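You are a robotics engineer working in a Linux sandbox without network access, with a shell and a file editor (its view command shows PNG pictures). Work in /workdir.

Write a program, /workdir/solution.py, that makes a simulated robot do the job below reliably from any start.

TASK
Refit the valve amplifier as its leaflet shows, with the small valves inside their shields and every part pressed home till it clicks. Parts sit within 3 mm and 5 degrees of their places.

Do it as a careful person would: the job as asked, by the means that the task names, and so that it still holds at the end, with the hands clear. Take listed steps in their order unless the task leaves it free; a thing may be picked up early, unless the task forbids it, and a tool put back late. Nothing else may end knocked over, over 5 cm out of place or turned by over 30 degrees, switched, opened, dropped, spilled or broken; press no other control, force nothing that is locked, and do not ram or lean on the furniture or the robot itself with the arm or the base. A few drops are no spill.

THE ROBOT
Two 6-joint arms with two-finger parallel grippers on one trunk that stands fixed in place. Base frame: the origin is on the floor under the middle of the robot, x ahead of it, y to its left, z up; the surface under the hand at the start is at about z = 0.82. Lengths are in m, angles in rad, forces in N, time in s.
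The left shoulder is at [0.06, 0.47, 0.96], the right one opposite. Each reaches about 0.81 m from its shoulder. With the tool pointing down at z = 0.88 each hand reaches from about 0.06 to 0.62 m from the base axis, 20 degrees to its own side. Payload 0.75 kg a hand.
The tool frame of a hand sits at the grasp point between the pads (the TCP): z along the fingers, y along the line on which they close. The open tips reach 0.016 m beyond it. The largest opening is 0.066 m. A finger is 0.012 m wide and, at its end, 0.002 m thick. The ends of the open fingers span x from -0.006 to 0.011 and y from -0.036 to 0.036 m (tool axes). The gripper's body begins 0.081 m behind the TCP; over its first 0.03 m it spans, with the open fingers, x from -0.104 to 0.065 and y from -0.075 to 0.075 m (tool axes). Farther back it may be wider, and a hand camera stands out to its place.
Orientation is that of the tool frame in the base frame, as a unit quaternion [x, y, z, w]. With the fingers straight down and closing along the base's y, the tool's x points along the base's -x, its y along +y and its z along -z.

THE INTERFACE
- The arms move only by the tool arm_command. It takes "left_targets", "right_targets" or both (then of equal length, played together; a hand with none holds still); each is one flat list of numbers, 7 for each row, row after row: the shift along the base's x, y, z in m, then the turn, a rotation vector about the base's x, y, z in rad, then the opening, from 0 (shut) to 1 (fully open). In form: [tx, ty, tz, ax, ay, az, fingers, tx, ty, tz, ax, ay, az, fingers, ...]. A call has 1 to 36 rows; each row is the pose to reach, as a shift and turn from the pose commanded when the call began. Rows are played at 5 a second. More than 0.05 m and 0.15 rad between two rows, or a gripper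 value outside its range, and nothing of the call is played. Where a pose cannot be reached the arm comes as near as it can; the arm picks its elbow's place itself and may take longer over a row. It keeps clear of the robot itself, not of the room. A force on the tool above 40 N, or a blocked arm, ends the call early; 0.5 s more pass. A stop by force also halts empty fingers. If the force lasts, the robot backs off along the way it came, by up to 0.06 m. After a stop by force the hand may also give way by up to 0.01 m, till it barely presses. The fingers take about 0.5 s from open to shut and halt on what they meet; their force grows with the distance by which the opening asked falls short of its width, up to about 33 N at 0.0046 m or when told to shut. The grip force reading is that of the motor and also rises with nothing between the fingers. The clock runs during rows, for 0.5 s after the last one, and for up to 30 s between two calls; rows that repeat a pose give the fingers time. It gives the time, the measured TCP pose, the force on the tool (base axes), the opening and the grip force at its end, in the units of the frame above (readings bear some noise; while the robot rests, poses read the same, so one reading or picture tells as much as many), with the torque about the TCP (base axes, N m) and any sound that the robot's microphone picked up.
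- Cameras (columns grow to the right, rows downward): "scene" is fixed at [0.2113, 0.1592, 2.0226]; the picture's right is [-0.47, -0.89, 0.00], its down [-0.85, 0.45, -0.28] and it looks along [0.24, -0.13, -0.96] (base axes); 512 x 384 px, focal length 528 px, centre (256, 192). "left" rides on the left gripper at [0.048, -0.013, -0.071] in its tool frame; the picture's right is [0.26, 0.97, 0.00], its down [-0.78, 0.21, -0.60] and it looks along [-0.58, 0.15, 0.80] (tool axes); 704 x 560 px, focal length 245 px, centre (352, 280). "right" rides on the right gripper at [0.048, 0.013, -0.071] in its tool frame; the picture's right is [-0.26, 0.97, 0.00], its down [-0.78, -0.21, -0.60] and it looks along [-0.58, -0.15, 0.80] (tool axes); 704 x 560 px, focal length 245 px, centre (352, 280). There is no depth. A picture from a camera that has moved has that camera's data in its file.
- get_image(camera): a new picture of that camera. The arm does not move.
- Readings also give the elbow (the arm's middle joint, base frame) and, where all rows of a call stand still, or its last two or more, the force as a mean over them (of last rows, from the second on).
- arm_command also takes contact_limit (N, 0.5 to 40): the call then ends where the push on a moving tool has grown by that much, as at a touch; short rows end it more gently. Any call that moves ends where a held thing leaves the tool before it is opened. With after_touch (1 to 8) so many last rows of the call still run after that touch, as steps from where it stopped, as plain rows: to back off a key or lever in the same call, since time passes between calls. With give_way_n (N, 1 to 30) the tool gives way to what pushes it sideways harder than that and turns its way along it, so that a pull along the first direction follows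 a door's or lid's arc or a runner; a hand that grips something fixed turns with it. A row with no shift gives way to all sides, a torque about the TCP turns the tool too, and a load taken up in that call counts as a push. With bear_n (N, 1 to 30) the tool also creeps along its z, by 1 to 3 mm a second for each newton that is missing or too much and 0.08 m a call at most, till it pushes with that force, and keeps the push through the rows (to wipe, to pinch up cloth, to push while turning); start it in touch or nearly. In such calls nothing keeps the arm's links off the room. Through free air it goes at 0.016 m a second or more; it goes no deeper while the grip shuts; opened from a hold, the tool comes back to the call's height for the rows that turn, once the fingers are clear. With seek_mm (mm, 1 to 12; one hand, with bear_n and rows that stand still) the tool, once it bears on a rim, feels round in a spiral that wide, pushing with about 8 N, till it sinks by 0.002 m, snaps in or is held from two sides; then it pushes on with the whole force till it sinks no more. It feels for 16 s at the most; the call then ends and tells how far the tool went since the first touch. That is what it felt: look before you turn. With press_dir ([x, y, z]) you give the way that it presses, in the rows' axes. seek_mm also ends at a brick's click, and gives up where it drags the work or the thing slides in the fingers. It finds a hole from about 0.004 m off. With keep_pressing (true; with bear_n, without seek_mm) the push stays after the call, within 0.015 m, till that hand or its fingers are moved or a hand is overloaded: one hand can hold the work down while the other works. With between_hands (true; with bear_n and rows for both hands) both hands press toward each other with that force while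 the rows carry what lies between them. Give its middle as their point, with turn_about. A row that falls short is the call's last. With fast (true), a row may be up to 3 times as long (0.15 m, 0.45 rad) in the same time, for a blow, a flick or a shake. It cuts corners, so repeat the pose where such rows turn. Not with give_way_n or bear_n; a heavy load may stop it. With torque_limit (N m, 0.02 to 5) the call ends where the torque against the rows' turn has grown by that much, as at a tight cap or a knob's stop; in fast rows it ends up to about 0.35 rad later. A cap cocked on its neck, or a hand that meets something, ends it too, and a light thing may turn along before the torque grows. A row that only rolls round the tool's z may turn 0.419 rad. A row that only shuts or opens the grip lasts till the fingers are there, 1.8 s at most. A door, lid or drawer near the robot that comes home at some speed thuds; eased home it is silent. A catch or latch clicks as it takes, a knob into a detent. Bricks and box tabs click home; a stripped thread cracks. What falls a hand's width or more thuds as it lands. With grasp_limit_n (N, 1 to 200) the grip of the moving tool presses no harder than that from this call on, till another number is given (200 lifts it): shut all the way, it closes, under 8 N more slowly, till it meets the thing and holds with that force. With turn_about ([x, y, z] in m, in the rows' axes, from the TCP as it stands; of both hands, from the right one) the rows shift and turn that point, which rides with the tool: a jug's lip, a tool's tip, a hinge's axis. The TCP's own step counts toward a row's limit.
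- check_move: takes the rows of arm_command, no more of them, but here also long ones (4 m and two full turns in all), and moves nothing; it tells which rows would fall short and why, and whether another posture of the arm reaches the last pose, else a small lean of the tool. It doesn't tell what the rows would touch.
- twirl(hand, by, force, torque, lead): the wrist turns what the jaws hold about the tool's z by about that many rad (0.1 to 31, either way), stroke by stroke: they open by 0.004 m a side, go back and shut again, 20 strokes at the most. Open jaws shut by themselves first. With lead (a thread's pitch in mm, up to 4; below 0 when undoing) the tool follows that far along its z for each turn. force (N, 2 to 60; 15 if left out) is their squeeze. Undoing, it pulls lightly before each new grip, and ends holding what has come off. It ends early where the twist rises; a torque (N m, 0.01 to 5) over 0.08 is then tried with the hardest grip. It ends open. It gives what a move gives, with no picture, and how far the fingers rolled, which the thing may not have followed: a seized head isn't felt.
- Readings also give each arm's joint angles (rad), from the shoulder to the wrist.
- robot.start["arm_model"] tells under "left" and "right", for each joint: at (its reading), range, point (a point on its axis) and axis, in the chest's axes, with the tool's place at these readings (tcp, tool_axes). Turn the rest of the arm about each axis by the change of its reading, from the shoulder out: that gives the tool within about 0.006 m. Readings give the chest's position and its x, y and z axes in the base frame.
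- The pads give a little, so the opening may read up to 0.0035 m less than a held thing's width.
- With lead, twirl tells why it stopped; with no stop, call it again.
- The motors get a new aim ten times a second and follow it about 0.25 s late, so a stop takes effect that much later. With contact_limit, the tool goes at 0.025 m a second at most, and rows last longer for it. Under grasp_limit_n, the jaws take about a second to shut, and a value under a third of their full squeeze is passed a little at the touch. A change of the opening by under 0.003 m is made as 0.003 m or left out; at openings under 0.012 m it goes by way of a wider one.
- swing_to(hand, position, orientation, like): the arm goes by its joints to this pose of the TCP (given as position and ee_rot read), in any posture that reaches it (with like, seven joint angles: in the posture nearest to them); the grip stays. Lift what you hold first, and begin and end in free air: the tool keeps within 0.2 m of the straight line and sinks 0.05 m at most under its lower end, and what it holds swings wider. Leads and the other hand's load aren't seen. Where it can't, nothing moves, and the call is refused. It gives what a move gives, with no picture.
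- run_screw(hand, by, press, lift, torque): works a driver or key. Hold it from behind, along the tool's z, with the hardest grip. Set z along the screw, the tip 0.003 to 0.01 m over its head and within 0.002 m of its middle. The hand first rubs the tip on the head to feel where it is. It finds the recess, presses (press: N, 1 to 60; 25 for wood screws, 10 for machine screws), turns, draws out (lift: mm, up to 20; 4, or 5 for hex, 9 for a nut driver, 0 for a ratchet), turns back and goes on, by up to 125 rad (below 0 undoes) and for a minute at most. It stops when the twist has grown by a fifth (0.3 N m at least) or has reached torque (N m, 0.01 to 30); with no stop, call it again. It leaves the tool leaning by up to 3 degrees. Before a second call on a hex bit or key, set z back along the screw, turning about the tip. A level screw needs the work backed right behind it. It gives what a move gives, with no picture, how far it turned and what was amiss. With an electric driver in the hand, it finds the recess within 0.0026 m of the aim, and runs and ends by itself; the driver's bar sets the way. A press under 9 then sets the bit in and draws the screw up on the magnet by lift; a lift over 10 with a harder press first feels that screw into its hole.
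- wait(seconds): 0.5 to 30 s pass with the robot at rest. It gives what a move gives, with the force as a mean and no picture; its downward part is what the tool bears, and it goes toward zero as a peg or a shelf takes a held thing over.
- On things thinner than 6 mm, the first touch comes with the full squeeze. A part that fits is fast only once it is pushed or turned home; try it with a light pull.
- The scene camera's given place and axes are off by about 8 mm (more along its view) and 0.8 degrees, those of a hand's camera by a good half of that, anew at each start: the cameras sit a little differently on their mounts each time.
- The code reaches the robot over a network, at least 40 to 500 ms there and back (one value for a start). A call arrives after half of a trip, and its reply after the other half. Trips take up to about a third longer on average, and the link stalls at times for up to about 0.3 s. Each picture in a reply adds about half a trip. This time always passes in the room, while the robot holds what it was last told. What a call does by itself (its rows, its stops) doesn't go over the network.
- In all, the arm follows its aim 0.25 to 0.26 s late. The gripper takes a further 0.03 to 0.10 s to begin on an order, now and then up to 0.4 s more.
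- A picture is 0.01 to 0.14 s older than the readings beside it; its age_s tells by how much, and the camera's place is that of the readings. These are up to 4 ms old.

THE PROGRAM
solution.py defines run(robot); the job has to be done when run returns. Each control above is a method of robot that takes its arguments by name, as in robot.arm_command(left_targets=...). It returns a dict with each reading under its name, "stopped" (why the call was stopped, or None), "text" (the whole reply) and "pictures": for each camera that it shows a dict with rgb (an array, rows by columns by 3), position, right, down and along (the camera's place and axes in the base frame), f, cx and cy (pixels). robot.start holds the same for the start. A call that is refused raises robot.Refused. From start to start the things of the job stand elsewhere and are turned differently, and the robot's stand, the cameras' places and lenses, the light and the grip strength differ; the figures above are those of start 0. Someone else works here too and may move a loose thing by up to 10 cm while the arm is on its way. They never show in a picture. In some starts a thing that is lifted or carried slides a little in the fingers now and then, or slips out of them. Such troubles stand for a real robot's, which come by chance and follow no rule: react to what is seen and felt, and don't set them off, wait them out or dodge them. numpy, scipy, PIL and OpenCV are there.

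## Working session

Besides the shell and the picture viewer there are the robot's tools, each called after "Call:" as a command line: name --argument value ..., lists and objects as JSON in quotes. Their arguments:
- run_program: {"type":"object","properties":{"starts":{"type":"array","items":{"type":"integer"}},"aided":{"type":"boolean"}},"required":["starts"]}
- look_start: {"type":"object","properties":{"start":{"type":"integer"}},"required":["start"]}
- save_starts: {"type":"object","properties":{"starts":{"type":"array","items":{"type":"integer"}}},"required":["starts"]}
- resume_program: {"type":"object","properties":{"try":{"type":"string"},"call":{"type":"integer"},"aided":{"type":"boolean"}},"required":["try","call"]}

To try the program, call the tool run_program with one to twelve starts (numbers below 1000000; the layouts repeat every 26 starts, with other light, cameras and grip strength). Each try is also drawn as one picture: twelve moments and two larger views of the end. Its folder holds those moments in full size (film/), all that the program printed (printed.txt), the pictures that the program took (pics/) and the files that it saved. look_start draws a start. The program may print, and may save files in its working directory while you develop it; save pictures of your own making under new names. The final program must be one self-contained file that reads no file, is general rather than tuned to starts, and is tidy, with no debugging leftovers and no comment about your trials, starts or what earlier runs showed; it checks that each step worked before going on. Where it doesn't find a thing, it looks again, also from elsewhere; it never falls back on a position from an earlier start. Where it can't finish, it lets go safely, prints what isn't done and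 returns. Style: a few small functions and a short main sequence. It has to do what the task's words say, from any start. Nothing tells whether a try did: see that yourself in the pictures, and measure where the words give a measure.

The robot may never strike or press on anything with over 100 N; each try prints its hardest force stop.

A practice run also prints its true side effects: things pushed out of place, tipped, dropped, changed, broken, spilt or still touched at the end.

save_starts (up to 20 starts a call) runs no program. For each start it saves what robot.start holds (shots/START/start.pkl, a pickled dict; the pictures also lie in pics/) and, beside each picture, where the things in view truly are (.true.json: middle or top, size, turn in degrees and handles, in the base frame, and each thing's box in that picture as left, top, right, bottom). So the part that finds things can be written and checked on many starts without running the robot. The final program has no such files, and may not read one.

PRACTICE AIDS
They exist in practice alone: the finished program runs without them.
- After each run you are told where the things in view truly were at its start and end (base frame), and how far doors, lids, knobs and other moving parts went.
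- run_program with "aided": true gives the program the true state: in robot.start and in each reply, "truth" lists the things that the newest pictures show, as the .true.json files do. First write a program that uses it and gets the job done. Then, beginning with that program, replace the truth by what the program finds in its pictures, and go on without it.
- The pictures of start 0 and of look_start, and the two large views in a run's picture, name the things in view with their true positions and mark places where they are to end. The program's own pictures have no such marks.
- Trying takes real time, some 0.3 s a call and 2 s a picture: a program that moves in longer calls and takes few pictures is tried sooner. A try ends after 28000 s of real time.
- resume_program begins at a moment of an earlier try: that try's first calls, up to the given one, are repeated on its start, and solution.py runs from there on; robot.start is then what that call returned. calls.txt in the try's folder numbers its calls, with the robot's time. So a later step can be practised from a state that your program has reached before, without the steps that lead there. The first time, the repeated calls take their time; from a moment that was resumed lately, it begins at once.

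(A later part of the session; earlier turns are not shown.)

```bash
cd /workdir && cat src/i_act.py
```

```text
# ---------------------------------------------------------------- looking over the bench

# Blocks that cover anything that may stand beside the chassis, for when the parts' places are not known.
UNKNOWN = [(-330, 140, 140, 480, 112), (-330, 140, -480, -140, 85), (-330, -80, -140, 140, 85)]
PLAIN, FAINT = 0.19, 0.11  # likeness of a part that is plainly there, and of one that may be


class Crew:
    """The two arms and what they know of the bench."""

    def __init__(self, robot):
        self.arms = [Arm(robot, "left"), Arm(robot, "right")]
        self.arms[0].partner, self.arms[1].partner = self.arms[::-1]
        self.bench = Bench(find_chassis(robot, self.arms))

    def relief(self, arm, **options):
        """What this arm has to keep clear of, the other arm included."""
        return self.bench.relief(skins=[arm_skin(arm.partner)], **options)

    def park(self, arm, **options):
        if abs(arm.joints - arm.rest).max() > 0.1:
            travel(arm, self.relief(arm, **options), arm.rest)

    def views_of(self, arm, points, count, distances, taken=(), unseen=(), extra=(), **options):
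        """Pictures of some points from an arm; unseen parts do not count as hiding them."""
        relief, sight = self.relief(arm, extra=extra), self.bench.relief(without=unseen)
        views = tour(arm, relief, choose_views(arm, relief, sight, points, count, distances, taken, **options))
        for view in views:
            view.study(self.bench)
        return views


def survey(crew, points, count, taken=()):
    """Pictures of these points, each arm taking those on its side."""
    views = []
    for arm in crew.arms:
        own = points[(points[:, 1] - crew.bench.room[1] / 2) * arm.side < 0.03]
        if len(own):
            crew.park(arm.partner, extra=UNKNOWN)
            views += crew.views_of(arm, own, count, (0.16, 0.28), taken, crew.bench.parts, UNKNOWN)
    return views


def bench_points(bench, xs, ys):
    """Points just over the table, the boards and the deck, from a grid in mm round the chassis."""
    points = on_chassis(bench.room, MM * np.array(combinations(xs, ys, [0])).T)
    points[:, 2] = np.maximum(bench.relief(without=bench.parts).height(points) + 0.005, BOARD)
    return points[points[:, 2] < DECK + 0.01]


def take_stock(crew):
    """Finds the boards and all loose parts anew; looks wider and closer while any is missing."""
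    bench = crew.bench
    beside = np.r_[np.arange(-455, -150, 50), np.arange(155, 460, 50)]
    views = survey(crew, bench_points(bench, np.arange(-170, 131, 50), beside), 8)
    bench.parts, bench.boards = [], {}
    for arm in crew.arms:
        own_side = bench.room[:2] + [-0.03, -0.3 * arm.side]
        bench.boards[arm.name] = find_board(views, bench, BOARD_HOLES[arm.name], own_side)
    for view in views:
        view.study(bench)
    places = bench.room[:2] + np.array(combinations(np.arange(-0.31, 0.14, 0.005), np.arange(-0.6, 0.6, 0.005))).T
    for least, highest in ((PLAIN, BOARD), (0.17, DECK), (0.14, DECK), (FAINT, DECK)):
        missing = [kind for step, (kind, _) in enumerate(LEAFLET) if step not in bench.done]
        for part in bench.parts:
            missing.remove(part.kind)
        guesses = find_parts(views, bench, missing, places[bench.ground().height(places) < highest + MM], least)
        if not guesses or least == FAINT:
            return
        views += survey(crew, np.array([guess.middle for guess, _ in guesses.values()]), 3, views)
        views += survey(crew, bench_points(bench, np.arange(-280, 131, 40), np.arange(-560, 561, 40)), 4, views)
        for miss in bench.misses[-3:] * (least < 0.17):
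            places = places[norm(places - miss[:2]) > 0.04]


def look_again(crew, arm, part, radius):
    """Sights a part from close by, within a radius of where it should be. Gives it and the views."""
    bench, views = crew.bench, []
    others = [other for other in bench.all_parts() if other is not part]
    ring = part.middle + max(radius - 0.01, part.kind.radius) * level(np.arange(6)) + 0.005 * UP
    points = np.vstack([part.foot, part.foot + part.kind.length * part.axis, ring])
    ground, places = bench.ground([part]), places_round(part.middle, radius)
    crew.park(arm.partner)
    for least in (0.16, 0.13):
        views += [view.without(others) for view in
                  crew.views_of(arm, points, 3, (0.11 + radius / 2, 0.21 + radius / 2), views, [part])]
        found, score = search(views, part.kind, ground, places, [part.pose])
        if score > least:
            break
    else:
        bench.misses.append(part.middle)
        raise Trouble("the " + part.kind.name + " is not where it was")
    for extra_looks in range(3):
        found, margin = right_way_round(views, found)
        bench.parts[bench.parts.index(part)] = part = found
        ends_seen = extra_looks > 0 or abs(part.axis[2]) > 0.5
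        if ends_seen and margin > 0.3 or extra_looks == 2:
            return part, views
        outward = np.array([-part.axis, part.axis])
        ends = part.middle + outward * (part.kind.length / 2 + 0.002)
        views += [view.without(others) for view in
                  crew.views_of(arm, ends, 2, (0.11, 0.2), views, [part], facing=unit(outward + 0.2 * UP))]


# ---------------------------------------------------------------- picking up and pushing

def holds_it(arm):
    return -6 * MM < arm.width - width_across(arm.held) < 2.5 * MM


def check_hold(arm):
    if not holds_it(arm):
        name, arm.held = arm.held.kind.name, None
        raise Trouble("the " + name + " is not in the " + arm.name + " hand")


def last_look(crew, arm, part, views):
    """The part's pose as the hand sees it just before it takes it."""
    view = look(arm)
    view.study(crew.bench)
    view = view.without([other for other in crew.bench.all_parts() if other is not part])
    seen = refit([view] * 3 + views, part, 0.06)
    colour, edge, _, length = evidence(view, part.kind, seen.middle[None], seen.axis[None])[:, 0]
    if length > 60 and colour < 0 and edge < 0.04 * length:
        raise Trouble("the " + part.kind.name + " has moved")
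    return seen


def pick(crew, arm, part, held, views):
    bench = crew.bench
    crew.park(arm.partner)
    holds = Holds(arm, bench.relief(without=[part]), [held], part, lift_from(part))
    arm.grip(holds.opening[0])
    travel(arm, crew.relief(arm), holds.q[0], short=0.03)
    seen = last_look(crew, arm, part, views)
    q = pose_near(arm, held, seen, holds.q[0])
    if not np.isfinite(q[0]) or norm(seen.middle - part.middle) > 0.005:
        raise Trouble("the " + part.kind.name + " is off its place")
    arm.move(arm.between(arm.joints, q), 0.006)
    arm.settle(q, 1.2 * MM)
    arm.grip(0)
    arm.held = seen.within(*arm.pose)
    arm.held = part_at(part.kind, np.r_[arm.held.middle * [1, 0, 1], held.axis])
    if not holds_it(arm):
        arm.held = None
        arm.grip(holds.opening[0])
        bench.misses.append(part.middle)
        raise Trouble("the fingers missed the " + part.kind.name)
    bench.parts.remove(part)
    arm.move(straight(arm, q, lift_from(part) * UP), 0.008)
    check_hold(arm)


def push(crew, arm, part, q, shift):
    """Shoves a part into the open with the shut fingers. Gives it where it should now be."""
    crew.park(arm.partner)
    arm.grip(0)
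    travel(arm, crew.relief(arm), q)
    arm.settle(q, 1.5 * MM)
    moved = Part(part.kind, part.foot + shift - 3 * MM * unit(shift), part.axis)
    crew.bench.parts[crew.bench.parts.index(part)] = moved
    way = straight(arm, q, shift)
    arm.move(way[np.isfinite(way[:, 0])], 0.004)
    crew.park(arm)
    arm.grip(MAX_OPENING)
    return moved


# ---------------------------------------------------------------- setting down and pressing home

# Where to try a part beside its seat: along the fingers' heading, and across it.
OFFSETS = 2.2 * MM * np.array([(0, 0, 0), (0, 0, 0), (-1, 0, 0), (1, 0, 0), (0, 1, 0), (0, -1, 0),
                               (-2, 0, 0), (2, 0, 0)])
ROCKING = [(0, 0.13, 0), (0, -0.13, 0), (0.08, 0, 0), (-0.08, 0, 0), (0, 0, 0)]  # turns about the same axes


def fingers_frame(axes):
    """Level axes with y along the jaws."""
    return rot_z(heading(axes[:, 1]) - np.pi / 2)


def two_views(crew, arm, target):
    """The hand's own picture of what it holds, and one from the other hand."""
    place, axes = arm.pose
    held, views = arm.held.carried(place, axes), [look(arm)]
    views[0].study(crew.bench)
    rim = held.foot + (held.kind.radius * level(np.arange(4) * np.pi / 2)) @ frame_along(held.axis).T
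    points = np.vstack([rim, held.foot, held.middle, target.foot + min(target.kind.travel + 0.006, 0.02) * UP])
    hand = [placed(points, place, axes) for points in fingers(arm.width + MM)]
    hand += [placed(MM * box_skin(*box) * [1, arm.side, 1], place, axes) for box in HAND_BOXES]
    others = crew.views_of(arm.partner, points, 1, (0.15, 0.3), views, screen=np.vstack(hand))
    crew.park(arm.partner)
    return views + [view.without([], hand) for view in others]


def sight_chassis(bench, views, spread, least):
    """Tells whether the views show the chassis within a spread of where it was, and notes it if it has moved."""
    pose, score = track_chassis(views, bench, spread)
    if score > least and norm(ring_tops(pose) - ring_tops(bench.chassis)).max() > 3 * MM:
        bench.chassis = pose
    return score > least


def sight_held(crew, arm, target, at_chassis, jostled):
    """Finds how the held part sits in the hand, as seen against the chassis where it is over that.
    Tells whether the pictures were good for it."""
    bench, views = crew.bench, two_views(crew, arm, target)
    if at_chassis:
        behind = [view.without(bench.parts + [arm.held.carried(*arm.pose)]) for view in views]
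        if not sight_chassis(bench, behind, 0, 0.07):
            return False
        for view, bare in zip(views, behind):
            view.place = aligned(bare, bench, target.foot).place
    arm.held, _ = fit_held([view.without(bench.all_parts()) for view in views], arm.held, *arm.pose, jostled)
    return True


def hover(crew, arm, target_of, at_chassis, jostled):
    """Holds the part over its target, and sights both until they agree. Gives the joint angles for the target."""
    for _ in range(4):
        target = target_of()
        holds = Holds(arm, crew.bench.relief(), [arm.held], target, lift_from(target))
        if not np.isfinite(holds.cost[0]):
            raise Trouble("the " + target.kind.name + " cannot be put there as it is held")
        crew.park(arm.partner)
        travel(arm, crew.relief(arm), straight(arm, holds.q[0], lift_from(target) * UP)[-1])
        arm.grip(0)
        check_hold(arm)
        if not sight_held(crew, arm, target, at_chassis, jostled):
            continue
        q = pose_near(arm, arm.held, target_of(), holds.q[0])
        correction = norm(arm.forward(q)[0] - arm.forward(holds.q[0])[0])
        if arm.held.carried(*arm.pose).axis @ target.axis > 0.99 and correction < 0.008:
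            return q, holds.opening[0]
    raise Trouble("the " + target.kind.name + " cannot be lined up with its place")


def go_to(arm, q, shift, step=0.006, tolerance=None):
    """Goes straight to the pose of q, shifted."""
    place, axes = arm.forward(q)
    goal = arm.inverse(place + shift, axes)
    if not np.isfinite(goal[0]):
        raise Trouble("the " + arm.name + " hand cannot reach")
    arm.move(arm.between(arm.joints, goal), step)
    if tolerance:
        arm.settle(goal, tolerance, arm.held.foot, np.array([1, 1, 0.4]))
    return goal


def let_go(crew, arm, opening):
    arm.held = None
    arm.grip(opening)
    crew.park(arm)


def set_down(crew, arm, target, jostled=False):
    q, opening = hover(crew, arm, lambda: target, False, jostled)
    go_to(arm, q, 0.004 * UP, tolerance=1.5 * MM)
    go_to(arm, q, -0.0015 * UP, 0.003)
    crew.bench.parts.append(target)
    let_go(crew, arm, opening)
    return target


def put_away(crew, arm):
    """Lays what is held on the free table; just as it is held, where it cannot be laid flat."""
    relief = crew.bench.relief()
    poses = stopovers(crew.bench, relief, arm.held.kind)
    pose = min(poses, key=lambda pose: Holds(arm, relief, [arm.held], pose, 0.012).cost[0])
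    try:
        set_down(crew, arm, pose, True)
    except Trouble:
        if arm.held:
            axes = tool_axes(heading(pose.middle - arm.shoulder), 0.3)
            lowest = np.min(np.vstack([*fingers(arm.width), arm.held.skin(2 * MM)]) @ axes[2])
            travel(arm, crew.relief(arm), arm.inverse(np.r_[pose.middle[:2], TABLE + 0.003 - lowest], axes))
            let_go(crew, arm, arm.width + 0.01)


def bear_down(arm, q, point, forces, deepest):
    """Presses a point of the tool straight down from the pose of q, harder and harder until something clicks.
    Gives how far it had sunk at first and after each force."""
    (place, axes), sunk = arm.forward(q), []
    for force in (*forces, None):
        sunk.append((place + axes @ point - placed(point[None], *arm.pose)[0])[2])
        q = arm.inverse(place - max(sunk[-1], 0) * UP, axes)
        if force is None or "snap" in arm.heard or sunk[-1] > deepest or not np.isfinite(q[0]):
            break
        aim = q + arm.sag(q) + arm.strain(q, place + axes @ point, -force * UP) + arm.friction(q) * [0, 0.8, 0, 0, 0, 0]
        if not arm.play(arm.paced(np.array([arm.aim, aim]), 0.006)):
            break
    return sunk


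def ease_off(arm):
    aim = arm.joints + arm.sag(arm.joints)
    arm.play(arm.paced(np.array([arm.aim, aim]), 0.02) + [aim])


def press_home(arm, relief, q, deepest):
    """Presses the held part in from the pose of q. While it does not click it is rocked, as it may be askew."""
    (place, axes), foot = arm.forward(q), arm.held.foot
    bear_down(arm, q, foot, (15, 19, 23, 27, 31), deepest)
    for turn in ROCKING:
        turned = rot(fingers_frame(axes) @ turn) @ axes
        rocked = arm.inverse(place + (axes - turned) @ foot, turned)
        if np.isfinite(rocked[0]) and room_along(arm, relief, BODY * [1, arm.side, 1], rocked[None]).min() > 0.01:
            bear_down(arm, rocked, foot, (16, 24, 31), deepest)


def try_entry(arm, relief, q, aside):
    """Lowers the held part at an offset from its seat and presses. Tells whether it went in."""
    kind = arm.held.kind
    rim = min(kind.travel, 0.011)
    deepest = rim + 0.005  # beyond that the part is sliding in the fingers
    for height in np.linspace(kind.travel + 0.003, rim + 0.002, 1 if kind.travel == rim else 4):
        above = go_to(arm, q, aside + height * UP, tolerance=0.8 * MM if height > kind.travel else None)
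        if (arm.pose[0] - arm.forward(above)[0])[2] > 0.005:
            return False
    above = go_to(arm, q, aside + rim * UP, 0.004)
    sunk = bear_down(arm, above, arm.held.foot, (3, 6, 10, 14)[:3 if rim > 0.01 else 4], deepest)
    entered = sunk[-1] > 0.6 * rim or sunk[-1] - sunk[:3][-1] > 1.3 * MM
    if entered:
        drift = (arm.held.carried(*arm.pose).foot - arm.held.carried(*arm.forward(above)).foot) * [1, 1, 0]
        press_home(arm, relief, straight(arm, above, drift.clip(-0.003, 0.003))[-1], deepest)
    ease_off(arm)
    return entered or "snap" in arm.heard


def press_on_top(crew, step):
    """Presses a part that stands in its socket home with the fingertips."""
    seat, relief = crew.bench.seat(step), crew.bench.relief()
    tip = Part(seat.kind, seat.foot + (seat.kind.length + 0.014) * UP, UP)
    helds = [Part(seat.kind, PAD_MIDDLE + 0.016 * UP, rot_y(angle) @ -UP) for angle in np.arange(-0.9, 0.91, 0.15)]
    places, axes = (values.reshape(-1, *values.shape[2:]) for values in tool_poses(helds, tip, SPINS))
    rated = [hand_cost(arm, relief, places, axes, [(np.full(len(places), 0.005), 0)], -0.016 * UP) for arm in crew.arms]
    side, choice = np.unravel_index(np.argmin([cost + 3 * axes[:, 2, 2] for _, _, cost in rated]), (2, len(places)))
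    arm, q = crew.arms[side], rated[side][0][choice]
    crew.park(arm.partner)
    arm.grip(0.005)
    travel(arm, crew.relief(arm), q)
    arm.settle(q, 1.2 * MM)
    arm.heard = ""
    bear_down(arm, go_to(arm, q, -0.006 * UP), PAD_MIDDLE + 0.016 * UP, (3, 6, 10, 14, 18, 22, 26, 30, 33), 0.012)
    ease_off(arm)
    go_to(arm, q, 0.005 * UP)
    crew.park(arm)
    return "snap" in arm.heard


def stands_in_seat(crew, arm, step):
    """Whether the held part is seen to be well into its place."""
    seat = crew.bench.seat(step)
    views = [view.without(crew.bench.parts) for view in two_views(crew, arm, seat)]
    poses = seat.pose + np.outer([0, 0.004, 0.008, 0.012], np.r_[UP, 0, 0, 0])
    pose, score = fit(views, seat.kind, poses, [0.0015, 0.0015, 0.003, 0.03, 0.03, 0])
    gap = part_at(seat.kind, pose).foot - seat.foot
    return score > 0.08 and norm(gap[:2]) < 0.004 and gap[2] < min(seat.kind.travel - 0.003, 0.008)


def seat_part(crew, arm, step):
    """Puts the held part into its place, feeling round for it if need be, and presses it home."""
    bench, kind = crew.bench, arm.held.kind
    for attempt, offset in enumerate(OFFSETS):
        q, opening = hover(crew, arm, lambda: bench.seat(step), True, attempt > 0)
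        aside, arm.heard = fingers_frame(arm.forward(q)[1]) @ offset, ""
        if try_entry(arm, bench.relief(), q, aside) and ("snap" in arm.heard or stands_in_seat(crew, arm, step)):
            bench.done.append(step)
            bench.silent.discard(step)
            let_go(crew, arm, opening)
            if not ("snap" in arm.heard or press_on_top(crew, step) or press_on_top(crew, step)):
                bench.silent.add(step)
                raise Trouble("the " + kind.name + " did not click")
            return
        go_to(arm, q, aside + (kind.travel + 0.004) * UP)
    raise Trouble("the " + kind.name + " does not go in")


def inspect(crew):
    """Looks over the chassis, and strikes off the steps whose parts are not in their places."""
    bench = crew.bench
    points = np.array([on_chassis(bench.chassis, middle) + kind.length / 2 * UP for kind, middle in bench.landmarks()])
    views = survey(crew, points, 3)
    if not (sight_chassis(bench, views, 0, 0.15) or sight_chassis(bench, views, 0.12, 0.09)):
        raise Trouble("the chassis is not to be seen")
    for _ in range(2):
        gone = [step for step in bench.uncovered() if not is_seated(views, bench, step)]
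        bench.done = [step for step in bench.done if step not in gone]
        if not gone:
            break
    if any(arm.popped for arm in crew.arms):
        for arm in crew.arms:
            arm.popped = False
        for step in bench.uncovered():
            press_on_top(crew, step)


# ---------------------------------------------------------------- the job

def fit_part(crew, step):
    """Brings a part to the place of this step: pushed free and set down on the way as often as it takes."""
    bench, arms, kind = crew.bench, crew.arms, LEAFLET[step][0]
    parts = [part for part in bench.parts if part.kind is kind]
    if not parts:
        raise Trouble("no " + kind.name + " was found")
    part, radius = min(parts, key=lambda part: grip_cost(arms, bench.relief(without=[part]), part)), 0.02
    for _ in range(8):
        expected = part.middle
        part, views = look_again(crew, arms[int(part.middle[1] < 0)], part, radius)
        if norm((part.middle - expected)[:2]) > radius + 0.012:
            radius = 0.04
            continue
        awkward = grip_cost(arms, bench.relief(without=[part]), part)
        cost, arm, q, shift = plan_push(arms, bench, part) if awkward > 4 else (np.inf, None, None, None)
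        if cost + 1 < awkward:
            part, radius = push(crew, arm, part, q, shift), 0.06
            continue
        goal = bench.seat(step)
        cost, arm, held, target = plan_move(arms, bench, part, goal)
        if not np.isfinite(cost):
            raise Trouble("the " + kind.name + " cannot be gripped where it is")
        pick(crew, arm, part, held, views)
        if target is goal:
            return seat_part(crew, arm, step)
        part, radius = set_down(crew, arm, target), 0.02
    raise Trouble("the " + kind.name + " does not come nearer its place")


def empty_hands(crew):
    """Lays down whatever is held, and parks both arms."""
    for arm in sorted(crew.arms, key=lambda arm: (arm.held is not None, -arm.pose[0][2])):
        if arm.held and holds_it(arm):
            put_away(crew, arm)
        arm.held = None
        crew.park(arm)
        arm.sync()
        arm.grip(MAX_OPENING)


def steps_left(bench):
    return [step for step in range(len(LEAFLET)) if step not in bench.done]


def work(crew):
    """Does the steps that are left, from a fresh look at everything."""
    empty_hands(crew)
    if crew.bench.boards:
        inspect(crew)
    while steps_left(crew.bench):
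        take_stock(crew)
        for step in steps_left(crew.bench):
            fit_part(crew, step)
            if any(arm.popped for arm in crew.arms):
                raise Trouble("a part came off")
        inspect(crew)


def attempt(times, action, *arguments):
    """Tries an action till it goes through, so many times at most. Gives its result, or None."""
    for _ in range(times):
        try:
            return action(*arguments)
        except Exception as trouble:
            print(type(trouble).__name__ + ":", trouble)


def run(robot):
    crew = attempt(2, Crew, robot)
    if crew is None:
        return print("Nothing is done.")
    attempt(12, work, crew)
    attempt(3, empty_hands, crew)
    for step, (kind, _) in enumerate(LEAFLET):
        if step not in crew.bench.done:
            print("Not done: the", kind.name, "is not in its place.")
        elif step in crew.bench.silent:
            print("Not sure: the", kind.name, "is in its place but gave no click.")
```

```bash
cd /workdir && cat src/d_world.py src/e_view.py
```

```text
# ---------------------------------------------------------------- the things on the bench

class Kind:
    """A kind of part. Its outline is turned about its axis: height, radius and the material from there on (mm)."""

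    def __init__(self, name, outline, holds=(), depth=0, seat=0, travel=0, rack=0, anode=None, rocks=0.0):
        self.name, self.rocks = name, rocks  # a part with a belly may lie this far off level
        self.pieces = [(MM * np.array(a[:2]), MM * np.array(b[:2]), a[2]) for a, b in zip(outline, outline[1:])]
        self.length, self.radius = MM * np.max([point[:2] for point in outline], 0)
        self.flat_top, self.stands = outline[-1][0] == outline[-2][0], not rack
        bulks = [((a[0] + b[0]) / 2, (b[0] - a[0]) * (a[1] + b[1]) ** 2) for a, b, _ in self.pieces]
        self.bulk = np.average([height for height, _ in bulks], weights=[size for _, size in bulks])
        if anode:
            self.pieces.append((MM * np.array(anode[0]), MM * np.array(anode[1]), "anode"))
        self.holds, self.depth = MM * np.array(holds), MM * depth  # heights to grip at, and how near the fingertips
        self.seat, self.travel = DECK + MM * seat, MM * travel  # where its foot ends, and from how far above it enters
        self.rack = MM * rack  # how deep it stands in its board

    @functools.cache
    def skin(self, spacing):
        """Points all over its surface."""
        rings = np.vstack([np.linspace(a, b, int(norm(b - a) / spacing) + 2) for a, b, material in self.pieces
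                           if material != "anode"])
        return np.vstack([r * level(np.linspace(0, 2 * np.pi, int(6.3 * r / spacing) + 1)) + h * UP for h, r in rings])


RED = Kind("red-based valve",
           [(0, 0, "chrome"), (0, 9, "chrome"), (9, 9, "red"), (9, 15.4, "red"), (29, 15.4, "glass"),
            (29.1, 15, "glass"), (58, 19, "glass"), (83, 14, "getter"), (93.5, 11, "getter"), (99, 0)],
           anode=[(35, 7), (78, 7)], holds=[58], depth=7, seat=4, travel=9, rack=9, rocks=0.08)
CAPACITOR = Kind("blue capacitor",
                 [(0, 0, "chrome"), (0, 8.5, "chrome"), (9.5, 8.5, "blue"), (9.5, 15, "blue"), (64, 15, "blue"),
                  (65, 12, "lid"), (65, 0)], holds=[40, 54], depth=8, seat=4, travel=9, rack=9)
BLACK = Kind("black-based valve",
             [(0, 0, "chrome"), (0, 9, "chrome"), (9, 9, "black"), (9, 15.3, "black"), (29, 15.3, "glass"),
              (29.1, 14.2, "glass"), (73, 14.2, "getter"), (82, 10, "getter"), (86, 0)],
             anode=[(36, 7.5), (68, 7.5)], holds=[48, 64], depth=8, seat=4, travel=9, rack=9)
SMALL = Kind("small valve",
             [(0, 0, "chrome"), (0, 6, "chrome"), (6, 6, "glass"), (6, 10.2, "glass"), (44, 10.2, "getter"),
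              (50, 7.9, "getter"), (54, 0)],
             anode=[(14, 4.7), (37, 4.7)], holds=[17, 27, 38], depth=11, seat=6, travel=6, rack=7)
SHIELD = Kind("valve shield",
              [(0, 0, "hollow"), (0, 12.3, "steel"), (0, 13.6, "steel"), (61.6, 13.4, "steel"), (64.2, 11.4, "steel"),
               (64.2, 4.4, "hollow"), (64.2, 0)], holds=[16, 33, 48], depth=8, seat=2, travel=58)
JEWEL = Kind("red pilot jewel",
             [(0, 0, "chrome"), (0, 2.5, "chrome"), (7, 2.5, "chrome"), (7, 9.5, "chrome"), (20, 9.2, "ruby"),
              (25.2, 8, "ruby"), (30, 4, "ruby"), (31, 0)], holds=[15], depth=12, seat=6, travel=6, rack=7)
CREAM = Kind("cream knob",
             [(0, 0, "black"), (0, 3.3, "cream"), (0, 16.1, "cream"), (15.9, 15.5, "cream"), (18, 13.4, "cream"),
              (18, 9, "brass"), (18, 0)], holds=[9, 11], depth=12, seat=5, travel=11)
BROWN = Kind("brown knob",
             [(0, 0, "black"), (0, 3.3, "brown"), (0, 12.3, "brown"), (15.6, 11.7, "brown"), (18, 9.6, "brown"),
              (18, 7.3, "brass"), (18, 0)], holds=[9, 11], depth=12, seat=5, travel=11)
SOCKET = Kind("socket", [(0.9, 16.4, "cream"), (11.5, 16.4, "lid"), (11.5, 9.7, "black"), (11.5, 0)])
SMALL_SOCKET = Kind("small socket", [(0.9, 11.2, "cream"), (11.5, 11.2, "lid"), (11.5, 6.7, "black"), (11.5, 0)])
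SPINDLE = Kind("spindle", [(0.6, 6, "brass"), (3.8, 6, "brass"), (3.8, 3, "chrome"), (16, 3, "chrome"), (16, 0)])

SPINDLES = MM * np.array([[-58.8, 48.5], [-58.8, -21.0], [-58.8, -90.8]])
# The leaflet's steps, in its order: what goes where on the chassis.
LEAFLET = [(RED, RINGS[0, :2]), (CAPACITOR, RINGS[1, :2]), (BLACK, RINGS[2, :2]), (BLACK, RINGS[3, :2]),
           (SMALL, RINGS[4, :2]), (SMALL, RINGS[5, :2]), (SHIELD, RINGS[4, :2]), (SHIELD, RINGS[5, :2]),
           (JEWEL, RINGS[6, :2]), (CREAM, SPINDLES[0]), (BROWN, SPINDLES[1]), (BROWN, SPINDLES[2])]

# Blocks as x from and to, y from and to, and height over the bench (mm, in the chassis's frame).
CHASSIS_BLOCKS = [(-80, 80, -140, 140, 40), (38, 80, 66, 134, 88), (38, 80, -136, -86, 88)]
FURNITURE = [(-87, 230, 445, 685, 47), (66, 350, 183, 387, 31), (140, 350, 183, 387, 310),  # scale and scanner
             (100, 320, -485, -295, 70), (200, 320, -615, -235, 200)]  # sealer
LEAFLET_BLOCK, LEAFLET_SLOPE = (126, 340, -222, 172, 1), 1.6
BOARD_BLOCK = (-55, 55, -102.5, 102.5, 18)
BOARD_HOLES = {"left": MM * np.array(combinations([-29, 29], [-72, 0, 72], [0])).T,
               "right": MM * np.array([[27, -76, 0]])}


class Part:
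    """A part at a pose: the middle of its foot, and the direction from there to its top."""

    def __init__(self, kind, foot, axis):
        self.kind, self.foot, self.axis = kind, np.asarray(foot, float), np.asarray(axis, float)

    def carried(self, place, axes):
        """From a tool's frame into the base frame."""
        return Part(self.kind, place + axes @ self.foot, axes @ self.axis)

    def within(self, place, axes):
        return self.carried(-place @ axes, axes.T)

    def turned_over(self):
        """End for end, with its bulk in the same place."""
        return Part(self.kind, self.foot + 2 * self.kind.bulk * self.axis, -self.axis)

    @property
    def middle(self):
        return self.foot + self.axis * self.kind.length / 2

    @property
    def pose(self):
        return np.r_[self.middle, self.axis]

    def skin(self, spacing):
        return self.foot + self.kind.skin(spacing) @ frame_along(self.axis).T


class Relief:
    """The height of everything on the bench, for telling how clear of it points are."""

    CORNER, SHAPE, UNIT = np.array([0.0, -0.85]), (920, 1700), 0.1 * MM
    MARGINS = MM * np.array([0, 1, 2, 4, 7, 12, 20])

    def __init__(self, blocks, skins):
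        top = np.zeros(self.SHAPE, np.int16)
        for pose, (x0, x1, y0, y1, height) in sorted(blocks, key=lambda block: block[1][4]):
            corners = on_chassis(pose, MM * np.array([[x0, y0, 0], [x1, y0, 0], [x1, y1, 0], [x0, y1, 0]]))
            cv2.fillConvexPoly(top, np.array(self.cell(corners)[::-1], np.int32).T.copy(), MM * height / self.UNIT)
        for points in skins:
            np.maximum.at(top, self.cell(points), np.int16((points[:, 2] - TABLE) / self.UNIT))
        self.tops = [top]
        for growth in np.rint(np.diff(self.MARGINS) / MM).astype(int):
            disc = np.hypot(*np.mgrid[-growth:growth + 1, -growth:growth + 1]) < growth + 0.4
            self.tops.append(cv2.dilate(self.tops[-1], disc.astype(np.uint8)))

    def cell(self, points):
        return tuple(np.clip(np.rint((points[..., k] - self.CORNER[k]) / MM).astype(int), 0, self.SHAPE[k] - 1)
                     for k in range(2))

    def height(self, points, grown=0):
        return TABLE + self.UNIT * self.tops[grown][self.cell(points)]

    def clearance(self, points):
        """About the distance to the nearest thing, up to the largest margin; below zero inside a thing."""
        room = np.full(points.shape[:-1], self.MARGINS[-1])
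        near = points[..., 2] - self.height(points, -1) < room
        cells, z = self.cell(points[near]), points[near][:, 2] - TABLE
        room[near] = np.max([np.minimum(margin, z - self.UNIT * top[cells])
                             for margin, top in zip(self.MARGINS, self.tops)], 0)
        return room

    def in_sight(self, eyes, points):
        """Whether the straight way between them is free."""
        shares = np.array([0.03, 0.06, 0.1, 0.15, 0.2, 0.26, 0.33, 0.42, 0.55])[:, None]
        line = points[..., None, :] + shares * (eyes - points)[..., None, :]
        return np.all(line[..., 2] > self.height(line) - MM, -1)


class Bench:
    """What is known of the room: the poses of the furniture, the chassis and the boards, and the parts."""

    def __init__(self, chassis):
        self.room, self.chassis, self.boards, self.parts = chassis, chassis, {}, []
        self.done, self.silent = [], set()  # the steps whose parts are in place, and those that gave no click
        self.misses = []  # where a closer look showed no part

    def seat(self, step):
        """The part of a step of the leaflet, at its place."""
        kind, place = LEAFLET[step]
        return Part(kind, on_chassis(self.chassis, [*place, kind.seat]), UP)

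    def uncovered(self):
        """The steps done whose parts have no other part over them."""
        return sorted({tuple(LEAFLET[step][1]): step for step in sorted(self.done)}.values())

    def all_parts(self):
        return self.parts + [self.seat(step) for step in self.done]

    def landmarks(self):
        """What shows at each place on the chassis: the part put there last, else the socket or spindle."""
        kinds = {tuple(ring[:2]): SOCKET if ring[2] > 0.012 else SMALL_SOCKET for ring in RINGS}
        kinds.update({tuple(place): SPINDLE for place in SPINDLES})
        kinds.update({tuple(LEAFLET[step][1]): LEAFLET[step][0] for step in sorted(self.done)})
        return [(kind, np.r_[place, kind.seat + kind.length / 2]) for place, kind in kinds.items()]

    def fixtures(self):
        """The furniture and the chassis, each block with its pose."""
        return ([(self.room, block) for block in FURNITURE + [LEAFLET_BLOCK]]
                + [(self.chassis, block) for block in CHASSIS_BLOCKS])

    def leaflet_steps(self, foot):
        """The leaning leaflet as blocks. It stands behind any part that touches it."""
        _, end, right, left, _ = LEAFLET_BLOCK
        for part in self.parts:
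            x, y, z = (part.skin(3 * MM) - [*self.room[:2], TABLE]).T / MM
            foot = np.max((x - z / LEAFLET_SLOPE)[(y > right) & (y < left)], initial=foot)
        return [(x, end, right, left, LEAFLET_SLOPE * (x + 1 - foot)) for x in np.arange(foot, end - 50, 2)]

    def relief(self, without=(), extra=(), skins=(), leaflet=LEAFLET_BLOCK[0]):
        blocks = self.fixtures() + [(self.room, block) for block in [*self.leaflet_steps(leaflet), *extra]]
        blocks += [(pose, BOARD_BLOCK) for pose in self.boards.values()]
        things = self.all_parts() + [Part(kind, on_chassis(self.chassis, [*middle[:2], DECK]), UP)
                                     for kind, middle in self.landmarks() if kind in (SOCKET, SMALL_SOCKET, SPINDLE)]
        return Relief(blocks, [thing.skin(0.7 * MM) for thing in things if thing not in without] + list(skins))

    def ground(self, without=()):
        """What a part may rest on, with the leaflet as far back as it may stand."""
        return self.relief(without, leaflet=LEAFLET_BLOCK[0] + 14)


# ---------------------------------------------------------------- the hand's shape, and ways that keep it clear

# Cuts through a finger: z, x from and to, and thickness (mm, in the tool's frame).
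FINGER_CUTS = np.array([(-75, -23, 26, 32), (-50, -28, 33, 32), (-24, -18, 22, 20), (0, -8, 13, 8), (16, -4, 9, 2.5)])
PAD_MIDDLE = np.array([2.5 * MM, 0, 0])
# The rail and its plate, the camera (as on the right hand), the motor's housing, the body and the wrist.
HAND_BOXES = [((-25, -76, -101), (25, 76, -75)), ((-33, -76, -102), (33, 76, -97)), ((38, 1, -125), (66, 24, -71)),
              ((-112, -23, -143), (-40, 23, -97)), ((-40, -28, -210), (30, 28, -100))]


def box_skin(low, high):
    grid = np.array(combinations(*[np.linspace(a, b, int((b - a) / 11) + 2) for a, b in zip(low, high)])).T
    return grid[np.any((grid == low) | (grid == high), 1)]


def finger_skin():
    points = []
    for z in (16, 12, 6, 0, -8, -16, -24, -32, -41, -50, -62, -75):
        x0, x1, thickness = [np.interp(z, FINGER_CUTS[:, 0], column) for column in FINGER_CUTS.T[1:]]
        points.append(box_skin((x0, 0, z - 1), (x1, thickness, z))[1::2])
    return MM * np.vstack(points)


FINGER = finger_skin()
BODY = MM * np.vstack([box_skin(*box) for box in HAND_BOXES])
FOREARM = 0.04 * np.vstack([level(np.arange(4) * np.pi / 2), -UP])  # round each point of its middle line


def fingers(opening):
    return [(FINGER + [0, opening / 2, 0]) * [1, side, 1] for side in (1, -1)]


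def hand_skin(arm, opening):
    return np.vstack(fingers(opening) + [BODY * [1, arm.side, 1]])


def placed(points, places, axes):
    """Points of the tool's frame at each of several poses."""
    return places[..., None, :] + points @ np.swapaxes(axes, -1, -2)


def with_forearm(arm, skin, way):
    """Points of the tool's frame, and others round the forearm, at each posture of a way."""
    places, axes, joints, _ = arm.chain(way)
    forearm = np.linspace(joints[:, 4], joints[:, 2], 16, axis=1)[:, 2:, None] + FOREARM
    return np.concatenate([placed(skin, places, axes), forearm.reshape(len(way), 14 * len(FOREARM), 3)], 1)


def room_along(arm, relief, skin, way):
    """How clear each of these points is at each posture."""
    return np.concatenate([relief.clearance(with_forearm(arm, skin, part))
                           for part in np.array_split(way, len(way) // 200 + 1)])


def straight(arm, q, shift):
    """The way that shifts the tool from q without turning it."""
    place, axes = arm.forward(q)
    return arm.inverse(np.linspace(place, place + shift, int(norm(shift) / 0.006) + 2), axes)


def smooth(way):
    return bool(np.all(abs(np.diff(way, axis=0)) < 0.25))


def exits(arm, q):
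    """Straight ways up and back from a pose."""
    place, axes = arm.forward(q)
    backs = [-np.sign(axes[2, 0] + 1e-9) * np.cross(UP, axes[:, 1]), unit((arm.shoulder - place) * [1, 1, 0])]
    shifts = [up * UP + back * way for way in backs for up, back in
              ((0.01, 0.05), (0.03, 0.03), (0.03, 0.1), (0.06, 0.06), (0.1, 0.04), (0.1, 0.1), (0.15, 0.15))]
    shifts += [up * UP for up in (0.03, 0.06, 0.1, 0.14)] + [-0.06 * axes[:, 2], -0.12 * axes[:, 2]]
    return [q[None]] + [way for way in (straight(arm, q, shift) for shift in shifts) if smooth(way)]


def find_way(arm, relief, skin, start, goal):
    """A way between two poses that gains room toward its middle, with the room along it; None if there is none."""
    at_ends = room_along(arm, relief, skin, np.array([start, goal]))
    floors = np.minimum(at_ends, at_ends.min(1, keepdims=True).clip(2 * MM)) - MM

    def rated(way, before, after):
        """For a piece of the way with so much before and after it: its length, its room, and what that lacks."""
        run = np.r_[0, np.cumsum(arm.lengths(way))] if len(way) > 1 else np.zeros(1)
        room, from_ends = room_along(arm, relief, skin, way), np.array([before + run, after + run[-1] - run])
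        wanted = np.min(floors[:, None] + 0.1 * from_ends[..., None], 0).clip(max=0.018)
        blocked = np.any(room < floors.min(0).clip(max=2 * MM))
        return way, run[-1], room.min(1), np.inf if blocked else max(np.max(wanted - room), 0)

    outs = [rated(way, 0, np.inf) for way in exits(arm, start)]
    intos = [rated(way[::-1], np.inf, 0) for way in exits(arm, goal)]
    options = [(out[1] + into[1] + 0.4 * norm((out[0][-1] - into[0][0])[:3]) + 0.3 * len(via)
                + 200 * max(out[3], into[3]), out, into, via)
               for out in outs for into in intos for via in ([], [arm.rest])]
    best, best_cost = None, np.inf
    for count, (cost, out, into, via) in enumerate(sorted(options, key=lambda option: option[0])):
        if cost >= best_cost or best and count > 150:
            break
        stops = [out[0][-1], *via, into[0][0]]
        middle, _, room, lack = rated(np.vstack([arm.between(a, b) for a, b in zip(stops, stops[1:])]), out[1], into[1])
        if cost + 200 * lack < best_cost:
            best, best_cost = (np.vstack([out[0], middle, into[0]]), np.r_[out[2], room, into[2]]), cost + 200 * lack
    return best


def travel(arm, relief, goal, short=0.0):
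    """Takes the hand to a pose, or to some way short of it, the slower the less room there is."""
    skin = np.vstack([hand_skin(arm, max(arm.width, arm.opening))] + ([arm.held.skin(5 * MM)] if arm.held else []))
    found = find_way(arm, relief, skin, arm.joints, goal) if np.isfinite(goal[0]) else None
    if found is None:
        raise Trouble("there is no free way for the " + arm.name + " hand")
    way, room = found
    count = max(np.sum(np.cumsum(arm.lengths(way)[::-1]) >= short) + 1, 2)
    steps = np.interp(minimum_filter(room, 7), [0.004, 0.02], [0.008, 0.024 if arm.held else 0.035])
    arm.move(way[:count], steps[:count])


def arm_skin(arm):
    """Points round a hand and its forearm as they stand, with some room to spare."""
    place, axes, joints, _ = arm.chain(arm.joints)
    spare = np.vstack([0.015 * level(np.arange(4) * np.pi / 2)])
    forearm = np.linspace(joints[2], joints[4], 20)[:, None] + 3 * spare
    return np.vstack([forearm, placed(hand_skin(arm, arm.width), place, axes)[:, None] + spare]).reshape(-1, 3)


# ---------------------------------------------------------------- choosing and taking views

def hand_mask(eye, opening):
    """Zero where the fingers hide the room, and at the picture's edge."""
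    mask = np.zeros(eye.rgb.shape[:2], np.uint8)
    mask[4:-4, 4:-4] = 1
    for points in fingers(opening):
        outline = cv2.convexHull(np.clip(eye.pixel(points), -9999, 9999).astype(np.int32))
        cv2.fillConvexPoly(mask, outline, 0)
        cv2.polylines(mask, [outline], True, 0, 14)
    return mask


def unobstructed(eyes, points, screen):
    """Whether the way from each eye to each point keeps clear of the points of a screen."""
    rays, others = unit(eyes - points), screen[:, None] - points
    along = np.einsum("epk,spk->esp", rays, others)
    return ~np.any((along > 0.004) & (dot(others, others) - along ** 2 < 0.006 ** 2), 1)


def choose_views(arm, relief, sight, points, count, distances, taken=(), facing=UP, screen=np.zeros((0, 3))):
    """Reachable poses whose pictures, together with those taken, show the points from near by and from many sides.
    The hand keeps clear of one relief; the other, and the screen, tell what hides the points."""
    size, eye = 3000, arm.eye
    aims = points[CHANCE.integers(len(points), size=size)]
    turns = tool_axes(heading(aims - arm.shoulder) + CHANCE.uniform(-1.3, 1.3, size), CHANCE.uniform(-0.2, 0.85, size))
    turns = turns @ rot_z(CHANCE.uniform(-0.6, 0.6, size))
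    gazes = unit(CHANCE.uniform([-0.35, -0.5, 1], [0.05, 0.5, 1], (size, 3))) * CHANCE.uniform(*distances, (size, 1))
    places = aims - dot(turns, (eye.place + gazes)[:, None])
    q = arm.inverse(places, turns)
    q = q[np.isfinite(q[:, 0])][:400]
    q = q[room_along(arm, relief, hand_skin(arm, MAX_OPENING), q).min(1) > 0.018]
    if not len(q):
        return []
    places, turns = arm.forward(q)
    eyes = placed(eye.place[None], places, turns)
    pixels = eye.pixel((points - places[:, None]) @ turns)
    columns, rows = np.moveaxis(np.clip(pixels, 0, 2 * eye.middle).astype(int), -1, 0)
    clear = cv2.erode(hand_mask(eye, arm.opening), np.ones((25, 25), np.uint8))
    seen = (clear[rows, columns] > 0) & sight.in_sight(eyes, points) & unobstructed(eyes, points, screen)

    def knowledge(rays, seen):
        spread = np.eye(3) - unit(rays)[..., None] * unit(rays)[..., None, :]
        worth = seen * np.minimum(0.16 / norm(rays), 1) ** 2 * dot(unit(rays), facing).clip(0)
        return spread * worth[..., None, None]

    trust = np.interp(q[:, 2:3], [0.6, 0.8], [0.25, 1])  # a stretched arm's camera is placed less surely
    gains, chosen = knowledge(eyes - points, seen * trust), []
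    known = 0.03 * np.eye(3) + sum(knowledge(view.place - points, view.shows(points)) for view in taken)
    for _ in range(min(count, len(q))):
        chosen.append(np.argmax(np.log(np.linalg.det(known + gains)).sum(1)))
        known, gains[chosen[-1]] = known + gains[chosen[-1]], 0
    return list(q[chosen])


def tour(arm, relief, poses):
    """Pictures from these poses, taking the nearest next."""
    views = []
    while poses:
        goal = poses.pop(int(np.argmin([arm.lengths(np.array([arm.joints, q]))[0] for q in poses])))
        travel(arm, relief, goal)
        views.append(look(arm))
    return views
```

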